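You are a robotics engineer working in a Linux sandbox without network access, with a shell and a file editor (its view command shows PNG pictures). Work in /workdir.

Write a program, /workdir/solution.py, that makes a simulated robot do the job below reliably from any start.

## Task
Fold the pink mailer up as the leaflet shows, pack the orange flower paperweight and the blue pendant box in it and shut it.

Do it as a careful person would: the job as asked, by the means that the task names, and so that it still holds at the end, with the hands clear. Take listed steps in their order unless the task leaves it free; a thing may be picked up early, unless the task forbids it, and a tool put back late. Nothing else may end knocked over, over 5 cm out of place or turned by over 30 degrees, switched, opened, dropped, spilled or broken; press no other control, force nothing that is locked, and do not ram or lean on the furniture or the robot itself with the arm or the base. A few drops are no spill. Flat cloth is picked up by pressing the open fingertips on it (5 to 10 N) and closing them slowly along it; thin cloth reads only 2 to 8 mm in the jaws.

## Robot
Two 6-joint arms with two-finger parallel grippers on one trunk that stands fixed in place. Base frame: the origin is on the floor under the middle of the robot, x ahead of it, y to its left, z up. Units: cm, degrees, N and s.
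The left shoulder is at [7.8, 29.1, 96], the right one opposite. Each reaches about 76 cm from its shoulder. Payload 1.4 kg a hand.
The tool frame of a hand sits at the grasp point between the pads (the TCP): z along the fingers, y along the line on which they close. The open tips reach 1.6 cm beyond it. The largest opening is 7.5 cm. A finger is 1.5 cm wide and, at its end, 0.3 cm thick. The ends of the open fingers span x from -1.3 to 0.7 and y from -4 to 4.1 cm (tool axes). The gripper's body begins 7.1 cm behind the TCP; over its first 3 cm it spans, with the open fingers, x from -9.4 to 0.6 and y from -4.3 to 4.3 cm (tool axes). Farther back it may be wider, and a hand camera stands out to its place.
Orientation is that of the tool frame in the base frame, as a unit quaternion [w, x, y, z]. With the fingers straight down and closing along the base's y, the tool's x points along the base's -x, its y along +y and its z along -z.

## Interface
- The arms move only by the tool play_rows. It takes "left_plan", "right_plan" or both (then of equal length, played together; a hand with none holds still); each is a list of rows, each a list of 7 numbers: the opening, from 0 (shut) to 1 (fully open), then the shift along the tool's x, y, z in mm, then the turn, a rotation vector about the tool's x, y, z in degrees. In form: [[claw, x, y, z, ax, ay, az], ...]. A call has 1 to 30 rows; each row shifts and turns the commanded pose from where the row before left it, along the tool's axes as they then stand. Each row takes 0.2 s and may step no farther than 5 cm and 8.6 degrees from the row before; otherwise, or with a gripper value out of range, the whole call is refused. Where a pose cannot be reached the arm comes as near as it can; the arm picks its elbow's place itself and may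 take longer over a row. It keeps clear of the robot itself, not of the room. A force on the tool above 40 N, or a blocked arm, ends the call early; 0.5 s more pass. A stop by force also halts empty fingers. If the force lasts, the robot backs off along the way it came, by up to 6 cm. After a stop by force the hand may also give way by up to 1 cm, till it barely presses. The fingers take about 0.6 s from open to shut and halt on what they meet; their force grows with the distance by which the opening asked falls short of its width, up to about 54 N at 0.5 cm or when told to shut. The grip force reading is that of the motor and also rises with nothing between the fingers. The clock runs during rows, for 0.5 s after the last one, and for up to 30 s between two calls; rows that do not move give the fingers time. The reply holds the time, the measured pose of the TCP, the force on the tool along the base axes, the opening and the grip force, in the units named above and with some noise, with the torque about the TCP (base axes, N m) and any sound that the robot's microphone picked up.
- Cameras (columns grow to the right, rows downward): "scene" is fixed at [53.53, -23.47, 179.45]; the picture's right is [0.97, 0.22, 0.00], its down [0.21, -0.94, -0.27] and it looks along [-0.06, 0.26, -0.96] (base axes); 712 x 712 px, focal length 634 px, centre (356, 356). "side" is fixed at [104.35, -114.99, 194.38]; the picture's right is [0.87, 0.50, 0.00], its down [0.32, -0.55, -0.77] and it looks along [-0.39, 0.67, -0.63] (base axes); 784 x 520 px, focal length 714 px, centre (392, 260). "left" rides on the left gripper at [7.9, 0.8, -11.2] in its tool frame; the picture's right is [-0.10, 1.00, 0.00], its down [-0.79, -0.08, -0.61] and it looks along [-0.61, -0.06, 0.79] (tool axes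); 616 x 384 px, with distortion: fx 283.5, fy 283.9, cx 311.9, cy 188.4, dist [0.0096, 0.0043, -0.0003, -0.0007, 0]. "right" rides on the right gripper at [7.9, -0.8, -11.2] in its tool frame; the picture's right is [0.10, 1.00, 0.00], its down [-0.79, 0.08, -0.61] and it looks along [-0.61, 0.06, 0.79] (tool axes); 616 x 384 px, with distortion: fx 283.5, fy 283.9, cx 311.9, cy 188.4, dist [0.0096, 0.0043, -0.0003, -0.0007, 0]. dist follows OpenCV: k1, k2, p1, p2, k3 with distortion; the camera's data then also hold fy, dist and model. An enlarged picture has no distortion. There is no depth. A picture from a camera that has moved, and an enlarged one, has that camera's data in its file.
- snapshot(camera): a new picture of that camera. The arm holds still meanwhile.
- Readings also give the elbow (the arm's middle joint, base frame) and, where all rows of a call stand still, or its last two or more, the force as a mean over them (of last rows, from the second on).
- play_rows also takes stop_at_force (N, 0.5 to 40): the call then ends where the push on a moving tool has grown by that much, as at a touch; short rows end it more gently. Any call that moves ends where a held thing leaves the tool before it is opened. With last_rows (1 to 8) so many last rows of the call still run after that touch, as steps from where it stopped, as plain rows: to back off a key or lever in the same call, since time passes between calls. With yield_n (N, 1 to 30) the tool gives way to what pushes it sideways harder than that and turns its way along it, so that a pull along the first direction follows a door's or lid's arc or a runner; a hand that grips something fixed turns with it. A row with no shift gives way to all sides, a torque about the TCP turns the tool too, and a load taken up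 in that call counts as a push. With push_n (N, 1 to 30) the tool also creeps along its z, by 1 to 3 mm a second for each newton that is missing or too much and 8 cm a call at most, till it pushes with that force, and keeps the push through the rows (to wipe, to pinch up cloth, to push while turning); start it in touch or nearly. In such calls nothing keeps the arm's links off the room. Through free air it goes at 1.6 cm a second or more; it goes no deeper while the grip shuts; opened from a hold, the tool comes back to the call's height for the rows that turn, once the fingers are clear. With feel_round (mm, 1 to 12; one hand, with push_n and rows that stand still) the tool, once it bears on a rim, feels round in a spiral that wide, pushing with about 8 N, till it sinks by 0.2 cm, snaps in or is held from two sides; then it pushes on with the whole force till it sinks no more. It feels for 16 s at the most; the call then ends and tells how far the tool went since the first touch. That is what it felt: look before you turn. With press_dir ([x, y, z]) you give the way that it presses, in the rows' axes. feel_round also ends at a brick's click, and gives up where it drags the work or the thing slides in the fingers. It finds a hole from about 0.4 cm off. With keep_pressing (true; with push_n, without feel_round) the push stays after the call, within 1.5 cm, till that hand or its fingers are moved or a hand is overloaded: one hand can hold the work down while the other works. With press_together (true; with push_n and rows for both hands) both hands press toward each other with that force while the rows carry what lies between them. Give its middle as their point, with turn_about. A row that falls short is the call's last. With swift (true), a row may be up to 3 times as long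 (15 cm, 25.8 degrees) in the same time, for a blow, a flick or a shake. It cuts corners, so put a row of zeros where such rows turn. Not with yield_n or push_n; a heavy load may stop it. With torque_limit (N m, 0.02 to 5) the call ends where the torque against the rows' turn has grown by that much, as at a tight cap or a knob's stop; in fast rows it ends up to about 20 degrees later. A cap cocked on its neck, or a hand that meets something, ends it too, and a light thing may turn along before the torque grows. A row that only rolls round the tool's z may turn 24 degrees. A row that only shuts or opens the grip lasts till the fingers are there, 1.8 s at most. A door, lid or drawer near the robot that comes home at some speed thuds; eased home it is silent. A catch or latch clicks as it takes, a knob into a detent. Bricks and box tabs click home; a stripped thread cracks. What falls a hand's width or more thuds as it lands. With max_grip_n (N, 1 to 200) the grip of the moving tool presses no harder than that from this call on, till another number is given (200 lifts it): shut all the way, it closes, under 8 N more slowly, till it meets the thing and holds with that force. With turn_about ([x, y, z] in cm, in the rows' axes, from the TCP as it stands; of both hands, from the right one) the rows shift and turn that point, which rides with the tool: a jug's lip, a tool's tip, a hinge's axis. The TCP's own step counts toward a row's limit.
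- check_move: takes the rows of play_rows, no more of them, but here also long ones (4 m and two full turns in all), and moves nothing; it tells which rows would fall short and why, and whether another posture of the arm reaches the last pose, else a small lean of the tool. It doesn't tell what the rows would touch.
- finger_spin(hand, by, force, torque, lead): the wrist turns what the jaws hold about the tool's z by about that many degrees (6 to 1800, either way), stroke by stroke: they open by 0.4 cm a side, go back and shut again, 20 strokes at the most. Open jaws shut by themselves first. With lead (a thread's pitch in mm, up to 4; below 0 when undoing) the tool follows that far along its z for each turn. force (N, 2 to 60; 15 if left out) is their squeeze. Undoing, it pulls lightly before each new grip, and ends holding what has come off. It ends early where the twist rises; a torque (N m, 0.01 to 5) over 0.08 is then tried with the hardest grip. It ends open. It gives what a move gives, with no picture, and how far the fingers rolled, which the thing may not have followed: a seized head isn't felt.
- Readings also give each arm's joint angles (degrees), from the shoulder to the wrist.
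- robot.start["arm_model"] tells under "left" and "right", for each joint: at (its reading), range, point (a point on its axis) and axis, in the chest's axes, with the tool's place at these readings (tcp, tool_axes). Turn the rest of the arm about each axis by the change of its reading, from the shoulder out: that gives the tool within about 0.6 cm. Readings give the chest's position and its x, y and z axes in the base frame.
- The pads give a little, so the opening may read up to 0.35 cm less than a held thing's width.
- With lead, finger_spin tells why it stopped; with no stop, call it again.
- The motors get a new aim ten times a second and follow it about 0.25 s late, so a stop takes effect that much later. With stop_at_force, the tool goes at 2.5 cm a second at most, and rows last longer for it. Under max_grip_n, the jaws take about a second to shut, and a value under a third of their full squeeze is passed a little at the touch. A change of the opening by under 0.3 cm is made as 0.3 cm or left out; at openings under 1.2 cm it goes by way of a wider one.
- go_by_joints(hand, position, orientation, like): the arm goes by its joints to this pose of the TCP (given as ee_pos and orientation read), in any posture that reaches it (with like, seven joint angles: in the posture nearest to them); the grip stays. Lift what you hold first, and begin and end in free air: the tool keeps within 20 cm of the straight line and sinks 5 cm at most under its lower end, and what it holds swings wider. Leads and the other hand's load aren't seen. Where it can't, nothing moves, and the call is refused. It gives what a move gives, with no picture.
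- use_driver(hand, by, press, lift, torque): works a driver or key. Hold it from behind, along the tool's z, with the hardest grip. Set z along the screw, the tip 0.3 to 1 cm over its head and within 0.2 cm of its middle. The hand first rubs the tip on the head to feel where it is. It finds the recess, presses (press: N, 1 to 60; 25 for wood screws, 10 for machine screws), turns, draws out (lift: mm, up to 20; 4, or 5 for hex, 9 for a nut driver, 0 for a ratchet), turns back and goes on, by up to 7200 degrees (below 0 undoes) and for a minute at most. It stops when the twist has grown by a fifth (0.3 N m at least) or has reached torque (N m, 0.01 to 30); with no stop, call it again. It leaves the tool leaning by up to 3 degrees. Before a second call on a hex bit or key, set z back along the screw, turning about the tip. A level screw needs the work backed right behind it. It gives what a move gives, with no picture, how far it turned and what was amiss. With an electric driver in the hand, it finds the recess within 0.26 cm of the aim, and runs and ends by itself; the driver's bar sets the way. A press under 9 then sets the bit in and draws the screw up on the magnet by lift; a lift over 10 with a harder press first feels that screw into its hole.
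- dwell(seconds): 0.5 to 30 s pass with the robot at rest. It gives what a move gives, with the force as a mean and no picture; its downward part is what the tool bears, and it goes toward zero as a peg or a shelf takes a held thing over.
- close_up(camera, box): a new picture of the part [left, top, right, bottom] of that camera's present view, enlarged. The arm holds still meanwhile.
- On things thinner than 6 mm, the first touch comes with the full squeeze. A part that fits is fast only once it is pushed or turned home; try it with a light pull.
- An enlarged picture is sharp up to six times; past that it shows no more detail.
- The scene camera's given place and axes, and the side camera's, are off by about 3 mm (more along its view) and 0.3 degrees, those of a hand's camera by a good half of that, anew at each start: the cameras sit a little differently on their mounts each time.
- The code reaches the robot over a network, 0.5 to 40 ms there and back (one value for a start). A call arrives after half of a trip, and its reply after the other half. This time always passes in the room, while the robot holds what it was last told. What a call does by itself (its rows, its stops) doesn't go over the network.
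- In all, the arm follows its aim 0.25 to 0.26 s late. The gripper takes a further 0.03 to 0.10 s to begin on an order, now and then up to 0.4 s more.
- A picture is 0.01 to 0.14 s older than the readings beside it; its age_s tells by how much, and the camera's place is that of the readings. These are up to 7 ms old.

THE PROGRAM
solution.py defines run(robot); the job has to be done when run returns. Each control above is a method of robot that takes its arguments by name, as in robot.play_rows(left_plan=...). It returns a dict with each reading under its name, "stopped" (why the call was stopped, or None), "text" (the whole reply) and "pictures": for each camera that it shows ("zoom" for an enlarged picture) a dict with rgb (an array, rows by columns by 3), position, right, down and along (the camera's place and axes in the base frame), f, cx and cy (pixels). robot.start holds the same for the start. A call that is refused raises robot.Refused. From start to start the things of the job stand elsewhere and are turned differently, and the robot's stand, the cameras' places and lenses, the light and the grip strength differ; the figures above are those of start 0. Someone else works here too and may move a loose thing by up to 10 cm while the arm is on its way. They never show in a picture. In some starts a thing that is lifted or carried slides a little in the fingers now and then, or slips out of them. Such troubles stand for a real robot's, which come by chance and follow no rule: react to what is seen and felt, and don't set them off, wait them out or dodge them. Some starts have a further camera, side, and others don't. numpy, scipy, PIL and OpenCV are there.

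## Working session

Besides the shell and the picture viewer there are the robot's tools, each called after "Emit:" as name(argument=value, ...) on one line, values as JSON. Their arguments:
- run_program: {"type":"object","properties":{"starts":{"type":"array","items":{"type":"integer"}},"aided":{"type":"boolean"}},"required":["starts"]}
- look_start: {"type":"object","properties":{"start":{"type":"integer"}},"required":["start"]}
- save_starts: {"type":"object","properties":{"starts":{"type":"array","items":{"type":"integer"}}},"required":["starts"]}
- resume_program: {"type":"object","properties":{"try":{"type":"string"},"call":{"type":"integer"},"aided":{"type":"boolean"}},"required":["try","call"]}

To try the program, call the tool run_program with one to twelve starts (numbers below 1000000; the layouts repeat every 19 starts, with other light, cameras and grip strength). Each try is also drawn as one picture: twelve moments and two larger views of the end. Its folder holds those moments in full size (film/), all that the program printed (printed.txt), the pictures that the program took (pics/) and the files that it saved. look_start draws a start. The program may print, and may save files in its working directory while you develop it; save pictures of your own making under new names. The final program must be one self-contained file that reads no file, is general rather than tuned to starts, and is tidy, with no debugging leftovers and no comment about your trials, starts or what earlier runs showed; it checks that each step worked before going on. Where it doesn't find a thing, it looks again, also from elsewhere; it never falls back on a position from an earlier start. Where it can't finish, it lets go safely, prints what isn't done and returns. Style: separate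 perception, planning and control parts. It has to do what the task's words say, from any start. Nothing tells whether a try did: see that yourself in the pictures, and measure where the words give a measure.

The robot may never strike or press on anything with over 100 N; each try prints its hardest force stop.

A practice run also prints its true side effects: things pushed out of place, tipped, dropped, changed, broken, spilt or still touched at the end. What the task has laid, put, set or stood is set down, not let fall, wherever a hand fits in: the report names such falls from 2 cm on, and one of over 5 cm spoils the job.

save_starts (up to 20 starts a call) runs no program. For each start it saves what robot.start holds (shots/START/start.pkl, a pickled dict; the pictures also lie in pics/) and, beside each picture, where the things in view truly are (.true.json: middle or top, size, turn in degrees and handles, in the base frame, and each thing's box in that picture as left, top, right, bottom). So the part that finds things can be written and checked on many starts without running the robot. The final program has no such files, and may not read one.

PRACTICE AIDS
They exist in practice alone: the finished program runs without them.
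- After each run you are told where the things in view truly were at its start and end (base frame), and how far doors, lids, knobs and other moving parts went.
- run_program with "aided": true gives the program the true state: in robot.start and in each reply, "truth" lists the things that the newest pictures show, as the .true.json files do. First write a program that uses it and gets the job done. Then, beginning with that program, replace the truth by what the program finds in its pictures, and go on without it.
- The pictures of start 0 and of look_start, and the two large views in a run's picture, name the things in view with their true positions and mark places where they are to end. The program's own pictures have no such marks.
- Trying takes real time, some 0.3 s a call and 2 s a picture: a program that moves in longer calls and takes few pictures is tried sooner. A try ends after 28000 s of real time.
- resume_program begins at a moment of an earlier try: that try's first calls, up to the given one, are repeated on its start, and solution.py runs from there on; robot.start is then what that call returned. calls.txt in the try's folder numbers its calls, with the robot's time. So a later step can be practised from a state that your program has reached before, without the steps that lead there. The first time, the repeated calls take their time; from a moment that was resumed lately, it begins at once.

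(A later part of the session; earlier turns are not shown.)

```bash
cd /workdir; cat src/b_sight.py src/b_eyes.py
```

```text
# ============================================================================ perception: pictures


class View:
    """A picture without distortion or colour cast, and the camera that took it."""

    def __init__(self, picture):
        self.eye = np.array(picture["position"], float)
        self.axes = np.array([picture["right"], picture["down"], picture["along"]], float).T
        self.f, self.centre, rgb = picture["f"], np.array([picture["cx"], picture["cy"]], float), picture["rgb"]
        if "dist" in picture:
            matrix = lambda fy: np.array([[self.f, 0, picture["cx"]], [0, fy, picture["cy"]], [0, 0, 1]])
            rgb = cv2.undistort(rgb, matrix(picture["fy"]), np.array(picture["dist"]), None, matrix(self.f))
        rgb = cv2.GaussianBlur(rgb.astype(np.float32), (0, 0), 0.7) + 1
        some = rgb[::4, ::4].reshape(-1, 3)
        greys = some[(some.min(1) > 0.8 * some.max(1)) & (some.max(1) > 0.6 * np.percentile(some.max(1), 90))]
        rgb /= np.median(greys, 0) if len(greys) > 100 else np.percentile(some, 90)
        self.red, self.green, self.blue = np.moveaxis(rgb, -1, 0)
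        self.bright, self.size = rgb.max(-1), np.array(rgb.shape[1::-1])
        self.vivid = 1 - rgb.min(-1) / self.bright
        warm, cool = 1 - self.green / self.red, (self.blue - self.green) / self.red
        self.pink = np.clip((warm + 1.2 * np.minimum(cool, 0) - 3 * np.maximum(cool - 0.17, 0) - 0.04) / 0.16, 0, 1)
        dark = opened((self.bright < 0.42) & (self.pink < 0.5) & (self.vivid < 0.25) | (self.bright < 0.12), 7)
        self.hidden = cv2.dilate(dark.astype(np.uint8), np.ones((5, 5))).astype(np.float32)

    def moved(self, pivot, shift, twist):
        """The same picture, with the camera turned about a point and shifted."""
        view = copy.copy(self)
        view.eye, view.axes = pivot + shift + twist @ (self.eye - pivot), twist @ self.axes
        return view

    def depth(self, points):
        return (points - self.eye) @ self.axes[:, 2]

    def project(self, points):
        local = (points - self.eye) @ self.axes
        return self.centre + self.f * local[..., :2] / np.maximum(local[..., 2:], 0.1)

    def on_level(self, pixels, height):
        """The points at a height that are seen at these pixels."""
        flat = (np.asarray(pixels, float) - self.centre) / self.f
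        rays = np.concatenate([flat, np.ones_like(flat[..., :1])], -1) @ self.axes.T
        return self.eye + rays * (height - self.eye[2]) / np.minimum(rays[..., 2:], -0.05)

    def read(self, layer, pixels, outside=0.0):
        """A layer's values at a table of pixels."""
        return cv2.remap(np.float32(layer), np.float32(pixels), None, cv2.INTER_LINEAR, borderValue=outside)


def opened(mask, width):
    disc = cv2.getStructuringElement(cv2.MORPH_ELLIPSE, (width, width))
    return cv2.morphologyEx(mask.astype(np.uint8), cv2.MORPH_OPEN, disc) > 0


def patches(mask, least=30):
    """The pixels of each connected patch of a mask, the largest first."""
    _, labels, stats, _ = cv2.connectedComponentsWithStats(mask.astype(np.uint8))
    return [np.argwhere(labels == k)[:, ::-1] for k in 1 + np.argsort(-stats[1:, 4])[:20] if stats[k, 4] >= least]


# ============================================================================ perception: the mailer


def rim_samples():
    """Points along the rims of both faces of all panels: their panels, places on the blank, and directions."""
    samples = []
    for k, (_, _, _, outline) in enumerate(PANELS.values()):
        for a, b in zip(outline, np.roll(outline, -1, 0)):
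            count = max(1, round(np.linalg.norm(b - a) / 0.6))
            samples += [(k, a + (n + 0.5) / count * (b - a) + face * CARD / 2 * Z, unit(b - a)) for n in range(count) for face in (1, -1)]
    return [np.array(column) for column in zip(*samples)]


def slab(name):
    """The planes that bound a panel, and which of them look pink: the faces and creases do, the cut edges don't."""
    hull = ConvexHull(PANELS[name][3][:, :2])
    outside = hull.points[hull.simplices].mean(1) + 0.1 * hull.equations[:, :2]
    creases = np.any([(outside @ sides[:, :2].T + sides[:, 2]).max(1) < 0 for sides in PANEL_SIDES.values()], 0)
    return np.r_[np.insert(hull.equations, 2, 0, 1), [[0, 0, 1, -CARD / 2], [0, 0, -1, -CARD / 2]]], np.r_[creases, True, True]


RIM_PANELS, RIM_POINTS, RIM_WAYS = rim_samples()
SLABS = {name: slab(name) for name in PANELS}


def rim_points(mailer, which):
    origins, axes = (np.array(part)[RIM_PANELS[which]] for part in zip(*mailer.frames().values()))
    return origins + apply(axes, RIM_POINTS[which]), apply(axes, RIM_WAYS[which])


def cast_rays(mailer, eye, targets):
    """How far each ray from an eye through a target gets, and whether it ends on pink."""
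    rays = unit(targets - eye)
    reach, pink = np.full(len(rays), np.inf), np.zeros(len(rays), bool)
    for name, (origin, axes) in mailer.frames().items():
        planes, coloured = SLABS[name]
        rate = rays @ axes @ planes[:, :3].T + 1e-12
        crossing = -((eye - origin) @ axes @ planes[:, :3].T + planes[:, 3]) / rate
        entries = np.where(rate < 0, crossing, 0)
        entry = entries.max(1)
        hit = (entry < np.where(rate > 0, crossing, np.inf).min(1)) & (entry < reach)
        reach[hit], pink[hit] = entry[hit], coloured[entries[hit].argmax(1)]
    return reach, pink


class Edges:
    """The borders of pink that a view should show of the mailer, each matched with one within reach in the picture."""

    def __init__(self, mailer, view, reach, panels=PANELS):
        which = np.flatnonzero(np.isin(RIM_PANELS, [list(PANELS).index(name) for name in panels]))
        points, ways = rim_points(mailer, which)
        across, margin = unit(np.cross(ways, points - view.eye)), max(reach / 3, 0.07)
        (near, pink), (far, other) = (cast_rays(mailer, view.eye, points + s * margin * across) for s in (1, -1))
        shown = (pink != other) & (np.minimum(near, far) > np.linalg.norm(points - view.eye, axis=1) - 0.5 - 3 * margin)
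        steps = np.linspace(-1, 1, 25) * (reach + 2 * margin)
        lines = view.project(points[:, None] + steps[:, None] * (np.where(pink, -1, 1)[:, None] * across)[:, None])
        shown &= (view.depth(points) > 4) & (view.read(view.hidden, lines, 1).max(1) < 0.5)
        profile, span = view.read(view.pink, lines)[shown], max(1, round(12 * margin / (reach + 2 * margin)))
        fall = profile[:, :-2 * span] - profile[:, 2 * span:]
        middles = steps[span:-span]
        peak = (fall - 0.2 * (middles / reach) ** 2).argmax(1)
        self.strength = fall[np.arange(len(fall)), peak]
        weights = np.maximum(fall - 0.4 * self.strength[:, None], 1e-6) * (np.abs(middles - middles[peak, None]) < 1.5 * margin)
        self.offsets = weights @ middles / weights.sum(1)
        pixels_per_cm = (lines[shown, 13] - lines[shown, 11]) / (steps[13] - steps[11])
        self.found = lines[shown, 12] + self.offsets[:, None] * pixels_per_cm
        normals = unit(view.project(points + 0.05 * ways) - view.project(points))[shown, ::-1] * [1, -1]
        self.gauge = normals * view.depth(points[shown])[:, None] / view.f
        self.which, self.reach = which[shown], reach

    def misses(self, mailer, view):
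        """How far the matched borders lie from those of a mailer, in cm."""
        return ((view.project(rim_points(mailer, self.which)[0]) - self.found) * self.gauge).sum(1)

    @property
    def matches(self):
        return np.clip(self.strength / 0.5, 0, 1) * np.exp(-((self.offsets / self.reach) ** 2))


def adjust(model, spreads, reaches, start=None):
    """The values for which a model, which gives pairs of mailer and view, fits the pictures; spreads say how far from zero they are likely."""
    x, spreads = np.zeros(len(spreads)) if start is None else start.copy(), np.array(spreads, float)
    for reach in reaches:
        edges = [Edges(mailer, view, reach) for mailer, view in model(x)]
        misses = lambda x: np.concatenate([e.misses(*pair) for e, pair in zip(edges, model(x))])
        miss, trust = misses(x), np.concatenate([np.clip(e.strength / 0.4 - 0.5, 0, 1) for e in edges])
        slopes = np.array([(misses(x + 0.01 * step) - miss) / 0.01 for step in np.diag(spreads)]).T
        scale, change = max(reach / 4, 0.06), np.zeros(len(x))
        for wide in (3, 2, 1, 1, 1):
            weights = trust / ((wide * scale) ** 2 + (miss + slopes @ change) ** 2) / 4
            change = -np.linalg.solve(slopes.T * weights @ slopes + np.eye(len(x)), slopes.T * weights @ miss + x / spreads)
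        x += change * spreads
    return x


def search_mailer(view, mailer, turns):
    """The place, anywhere in a view, at which the mailer's shape covers the pink best."""
    cell, count = 0.4, 170
    pink = view.pink - 0.4 * (1 - view.pink) * (1 - view.hidden)
    reach = np.linspace(-1, 1, 2 * count + 1) * count * cell
    seen = view.read(pink, view.project(mailer.origin + reach[:, None, None] * Y + reach[:, None] * X))
    options = []
    for angle in turns:
        turned, shape = Mailer(mailer.origin, mailer.yaw + angle, mailer.folds), np.zeros((count + 1, count + 1), np.float32)
        for name, (origin, axes) in turned.frames().items():
            shadow = view.on_level(view.project(origin + PANELS[name][3] @ axes.T), TABLE) - mailer.origin
            cv2.fillPoly(shape, [np.int32(8 * (shadow[:, :2] / cell + count / 2))], 1, shift=3)
        shape -= 0.5 * (cv2.dilate(shape, np.ones((5, 5))) - shape)
        _, score, _, corner = cv2.minMaxLoc(cv2.matchTemplate(seen, shape, cv2.TM_CCORR))
        options.append((score, angle, corner))
    _, angle, corner = max(options)
    return Mailer(mailer.origin[:2] + (np.array(corner) - count / 2) * cell, mailer.yaw + angle, mailer.folds)


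def carried_by(panel):
    """A panel and all that hang on it."""
    return [panel] + [name for child, (parent, *_) in PANELS.items() if parent == panel for name in carried_by(child)]


def nudged(mailer, x):
    """A mailer with its place, its turn and, as far as they are given, its folds changed."""
    changes = np.r_[0, x[3:], np.zeros(len(PANELS))]
    return Mailer(mailer.origin[:2] + x[:2], mailer.yaw + x[2], {name: fold + change for (name, fold), change in zip(mailer.folds.items(), changes)})


def panned(view, twist):
    return view.moved(view.eye, 0, rot_exp(twist))


def fit_place(view, mailer):
    return nudged(mailer, adjust(lambda x: [(nudged(mailer, x), view)], [1, 1, 3], (1.2, 0.7, 0.45, 0.3)))


def cover(view, mailer):
    """By how many square cm the pink outweighs the rest within the mailer's outline; on its base, anything may lie."""
    shape = np.zeros(view.pink.shape, np.uint8)
    for name, (origin, axes) in mailer.frames().items():
        corners = origin + PANELS[name][3] @ axes.T
        cv2.fillPoly(shape, [np.int32(8 * view.project(corners))], 2 if name == "base" else 1, shift=3)
    votes = np.where(shape == 2, 1, 2 * view.pink - 1)[(shape > 0) & (view.hidden < 0.5)]
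    return votes.sum() * (view.depth(mailer.origin) / view.f) ** 2


def search_fold(views, mailer, panel):
    """The fold of a panel at which it, and what hangs on it, matches the views best."""

    def likeness(angle):
        state = mailer.folded({panel: angle})
        matches = np.concatenate([Edges(state, view, 0.25, PANELS if panel == "lid" else carried_by(panel)).matches for view in views])
        return (matches - 0.35).sum() + 0.7 * sum(cover(view, state) for view in views) - abs(angle - mailer.folds[panel]) / 20

    lowest = 0 if PANELS[panel][0] == "base" else -52 if "ear" in panel or panel == "lid" else -12
    return max(np.arange(lowest, 121, 2 if panel in ("back wall", "lid") else 4), key=likeness)


def ill_fitting(views, mailer):
    """The panels whose borders aren't where the views should show them."""
    edges = [Edges(mailer, view, 0.3) for view in views]
    matches, panels = np.concatenate([e.matches for e in edges]), np.concatenate([RIM_PANELS[e.which] for e in edges])
    return [name for k, name in enumerate(PANELS) if k and (panels == k).sum() > 8 and matches[panels == k].mean() < 0.3]


def fit_mailer(above, others, mailer, doubtful=()):
    """The mailer as views show it, from a guess that may be far out at the folds of the doubtful panels."""
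    mailer = fit_place(above, mailer)
    others = [panned(view, adjust(lambda x: [(mailer, panned(view, x))], [0.5] * 3, (0.8, 0.5, 0.3))) for view in others]
    for panel in doubtful:
        mailer = mailer.folded({panel: search_fold((above, *others), mailer, panel)})
    spreads = [0.5, 0.5, 2] + [6 if name in doubtful else 2.5 for name in PANELS][1:]

    def model(x):
        state, twists = nudged(mailer, x[:len(spreads)]), x[len(spreads):].reshape(-1, 3)
        return [(state, above)] + [(state, panned(view, twist)) for view, twist in zip(others, twists)]

    fitted = model(adjust(model, spreads + [0.3] * 3 * len(others), (0.6, 0.45, 0.3, 0.2, 0.2)))
    mailer, views = fitted[0][0], [view for _, view in fitted]
    more = [panel for panel in ill_fitting(views, mailer) if panel not in doubtful]
    return fit_mailer(above, views[1:], mailer, [panel for panel in PANELS if panel in (*doubtful, *more)]) if more else mailer


def agreement(view, mailer, reach=0.3):
    """The share of the mailer's borders that a view shows in their places, and their number."""
    matches = Edges(mailer, view, reach).matches
    return matches.sum() / (len(matches) + 5), len(matches)


# ============================================================================ perception: the cameras


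FINGER_ENDS = np.array([(0.6, 3.97, 0.05), (0.6, -3.97, 0.05)])  # of open fingers, as the hand's camera sees them


def find_finger_end(view, near):
    """The pixel at which a dark finger ends against something light; not a number where there is no such end."""
    u, v = np.int32(near)
    window = view.bright[v - 16:v + 30, u - 20:u + 21]
    dark, light = np.percentile(window[-5:], 15), np.median(window[:4])
    cover = np.clip((0.75 * light + 0.25 * dark - window) / max(0.5 * (light - dark), 0.01), 0, 1)
    widths, rows = cover.sum(1), np.arange(len(cover))
    if light < 2.2 * dark or widths[:3].max() > 1:
        return np.full(2, np.nan)
    end = np.interp(2.5, np.maximum.accumulate(widths), rows)
    middles = cover @ np.arange(41) / np.maximum(widths, 0.1)
    return np.array([u - 20 + np.interp(end + np.arange(2, 7), rows, middles).mean(), v - 16 + end])


class Eyes:
    """Takes pictures, and knows by how much the cameras' given places are off."""

    def __init__(self, robot, arms):
        self.robot, self.arms = robot, arms
        self.lenses = {camera: View(robot.start["pictures"][camera]) for camera in ("scene", *SIDE)}
        self.errors = {camera: np.zeros(6) for camera in self.lenses}
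        self.mounts = {}
        for hand, arm in arms.items():
            view, (tip, R) = self.lenses[hand], arm.read_pose
            self.mounts[hand] = (view.eye - tip) @ R, R.T @ view.axes

    def corrected(self, camera, view, error, misreading=None):
        """A view from where its camera truly is."""
        view = copy.copy(view)
        if camera in SIDE:
            (tip, R), (place, axes) = (misreading or self.arms[camera].misreading).true_pose(view.joints), self.mounts[camera]
            view.eye, view.axes = tip + R @ place, R @ axes
        view.eye, view.axes = view.eye + view.axes @ error[:3], view.axes @ rot_exp(error[3:])
        return view

    def window(self, camera, around, half):
        """The part of a camera's picture that reaches so far round a point."""
        lens = copy.copy(self.lenses[camera])
        if camera in SIDE:
            (tip, R), (place, axes) = self.arms[camera].pose, self.mounts[camera]
            lens.eye, lens.axes = tip + R @ place, R @ axes
        middle, reach = lens.project(around), half * lens.f / lens.depth(around)
        box = np.clip([middle - reach, middle + reach], 0, lens.size)
        return [int(edge) for edge in box.ravel()] if (box[1] - box[0]).min() > 40 else None

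    def as_given(self, camera, around=None, half=0.0):
        """A camera's whole view, or an enlarged part of it."""
        box = half and self.window(camera, around, half)
        view = View(self.robot.close_up(camera=camera, box=box)["pictures"]["zoom"] if box else self.robot.snapshot(camera=camera)["pictures"][camera])
        if camera in SIDE:
            place, axes = self.mounts[camera]
            R = view.axes @ axes.T
            view.joints = inverse(camera, view.eye - R @ place, R)[0] - JOINT_PLAY * self.arms[camera].rub
        return view

    def view(self, camera, around=None, half=0.0):
        return self.corrected(camera, self.as_given(camera, around, half), self.errors[camera])

    def view_of(self, mailer, camera="scene"):
        points = rim_points(mailer, slice(None))[0]
        middle = (points.min(0) + points.max(0)) / 2
        return self.view(camera, middle, np.linalg.norm(points - middle, axis=1).max() + 2)

    def in_place(self, mailer):
        """Whether the mailer still lies where it is taken to be."""
        view = self.view_of(mailer)
        seen = fit_place(view, mailer)
        share, count = agreement(view, seen)
        return count < 40 or share > 0.4 and np.linalg.norm(seen.origin - mailer.origin) < 0.45 and abs(seen.yaw - mailer.yaw) < 2

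    def mounting_error(self, hand, views):
        """How far a hand's camera sits from its given place, by where it sees the open fingers, and how unsure that is."""
        (place, axes), lens = self.mounts[hand], self.lenses[hand]
        ends = (FINGER_ENDS - place) @ axes
        pixels = lambda shift: lens.centre + lens.f * (ends - shift)[:, :2] / (ends - shift)[:, 2:]
        seen = np.array([[find_finger_end(view, near) for near in pixels(0)] for view in views]).reshape(-1, 2, 2)
        if np.isfinite(seen).sum(0).min() < 2:
            return np.zeros(3), 0.2
        return least_squares(lambda shift: (pixels(shift) - np.nanmedian(seen, 0)).ravel(), np.zeros(3)).x, 0.04

    def calibrate(self, mailer, shots):
        """Finds the cameras' errors and the arms' misreadings for which pictures, as given, all show the same mailer."""
        mounts = {hand: self.mounting_error(hand, [view for camera, view in shots if camera == hand]) for hand in SIDE}

        def parts(x):
            errors, misreadings = {"scene": x[3:9]}, {"scene": None}
            for hand, values in zip(SIDE, x[9:].reshape(2, 15)):
                errors[hand], misreadings[hand] = values[:6] + np.r_[mounts[hand][0], 0, 0, 0], Misreading(hand, values[6:12], values[12:])
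            return errors, misreadings

        def model(x):
            state, (errors, misreadings) = nudged(mailer, x[:3]), parts(x)
            return [(state, self.corrected(camera, view, errors[camera], misreadings[camera])) for camera, view in shots]

        spreads = [1, 1, 1, 0.3, 0.3, 0.5, 0.3, 0.3, 0.3]
        for hand in SIDE:
            spreads += [mounts[hand][1]] * 3 + [0.17] * 3 + [0.4] * 3 + [2.5] * 3 + [0.4, 0.3, 0.2]
        x = adjust(model, spreads, (4, 4, 3, 2, 1.4, 1, 0.7, 0.5, 0.4, 0.3, 0.3))
        self.errors, misreadings = parts(x)
        for hand, arm in self.arms.items():
            arm.learn(misreadings[hand])
        return [agreement(view, state, 0.5)[0] for state, view in model(x)]
```

```bash
cd /workdir && wc src/* && ls runs | tail -15
```

```text
   198   1174   8201 src/a_geom.py
   110    716   5906 src/b_eyes.py
    96    562   4386 src/b_model.py
   246   1757  13526 src/b_sight.py
   108    845   6360 src/b_things.py
   243   1511  11771 src/c_plan.py
   211   1074   9859 src/d_ctrl.py
    15     57    801 src/dev1.py
    44    189   2432 src/dev2.py
    55    171   3613 src/dev3.py
    88    327   5265 src/dev4.py
    30     63   1510 src/e1.py
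    23    100   2175 src/e10.py
     9     43    870 src/e11.py
    20    100   2076 src/e12.py
     9     34    691 src/e13.py
    27    104   2477 src/e14.py
    20     74   1921 src/e15.py
    10     51    940 src/e16.py
    14     76   1617 src/e17.py
    10     46    953 src/e18.py
     8     47    946 src/e19.py
    25     86   1360 src/e2.py
    11     54    903 src/e20.py
    11     64   1150 src/e21.py
     7     22    435 src/e22.py
     9     42    805 src/e23.py
     7     37    542 src/e24.py
     5     28    328 src/e25.py
     6     34    400 src/e26.py
     4     23    260 src/e27.py
     9     33    602 src/e28.py
     4     16    253 src/e29.py
    18     48   1104 src/e3.py
    22    126   2058 src/e30.py
    10     47    816 src/e31.py
    28    142   2603 src/e32.py
    32    184   2997 src/e33.py
    39    205   3434 src/e34.py
    46    225   3840 src/e35.py
    44    212   3826 src/e36.py
    25     67   1665 src/e4.py
     7     29    449 src/e40.py
     6     23    523 src/e41.py
    10     42    995 src/e42.py
     4     19    369 src/e43.py
     4     16    306 src/e44.py
    24     74   1513 src/e5.py
    16     38    942 src/e6.py
     8     12    432 src/e7.py
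    26     79   1599 src/e8.py
     6     17    395 src/e9.py
   191   1489  11523 src/e_move.py
   121    708   5667 src/e_order.py
   455   3299  25325 src/e_steps.py
   108    368   7457 src/extra1.py
   333   1804  16904 src/f_skills.py
   252   1113  11646 src/g_job.py
    26     71   1323 src/kin0.py
    46    152   2533 src/lib0.py
   117    392   7034 src/lib1.py
   385   2639  20706 src/old_e_steps_paddle.txt
   505   2335  43440 src/x_lab.py
  4606  25535 278758 total
088_start21
088_start22
088_start24
088_start33
088_start34
089_start38
089_start39
089_start40
089_start41
089_start42
089_start43
089_start44
089_start45
089_start46
089_start48
```

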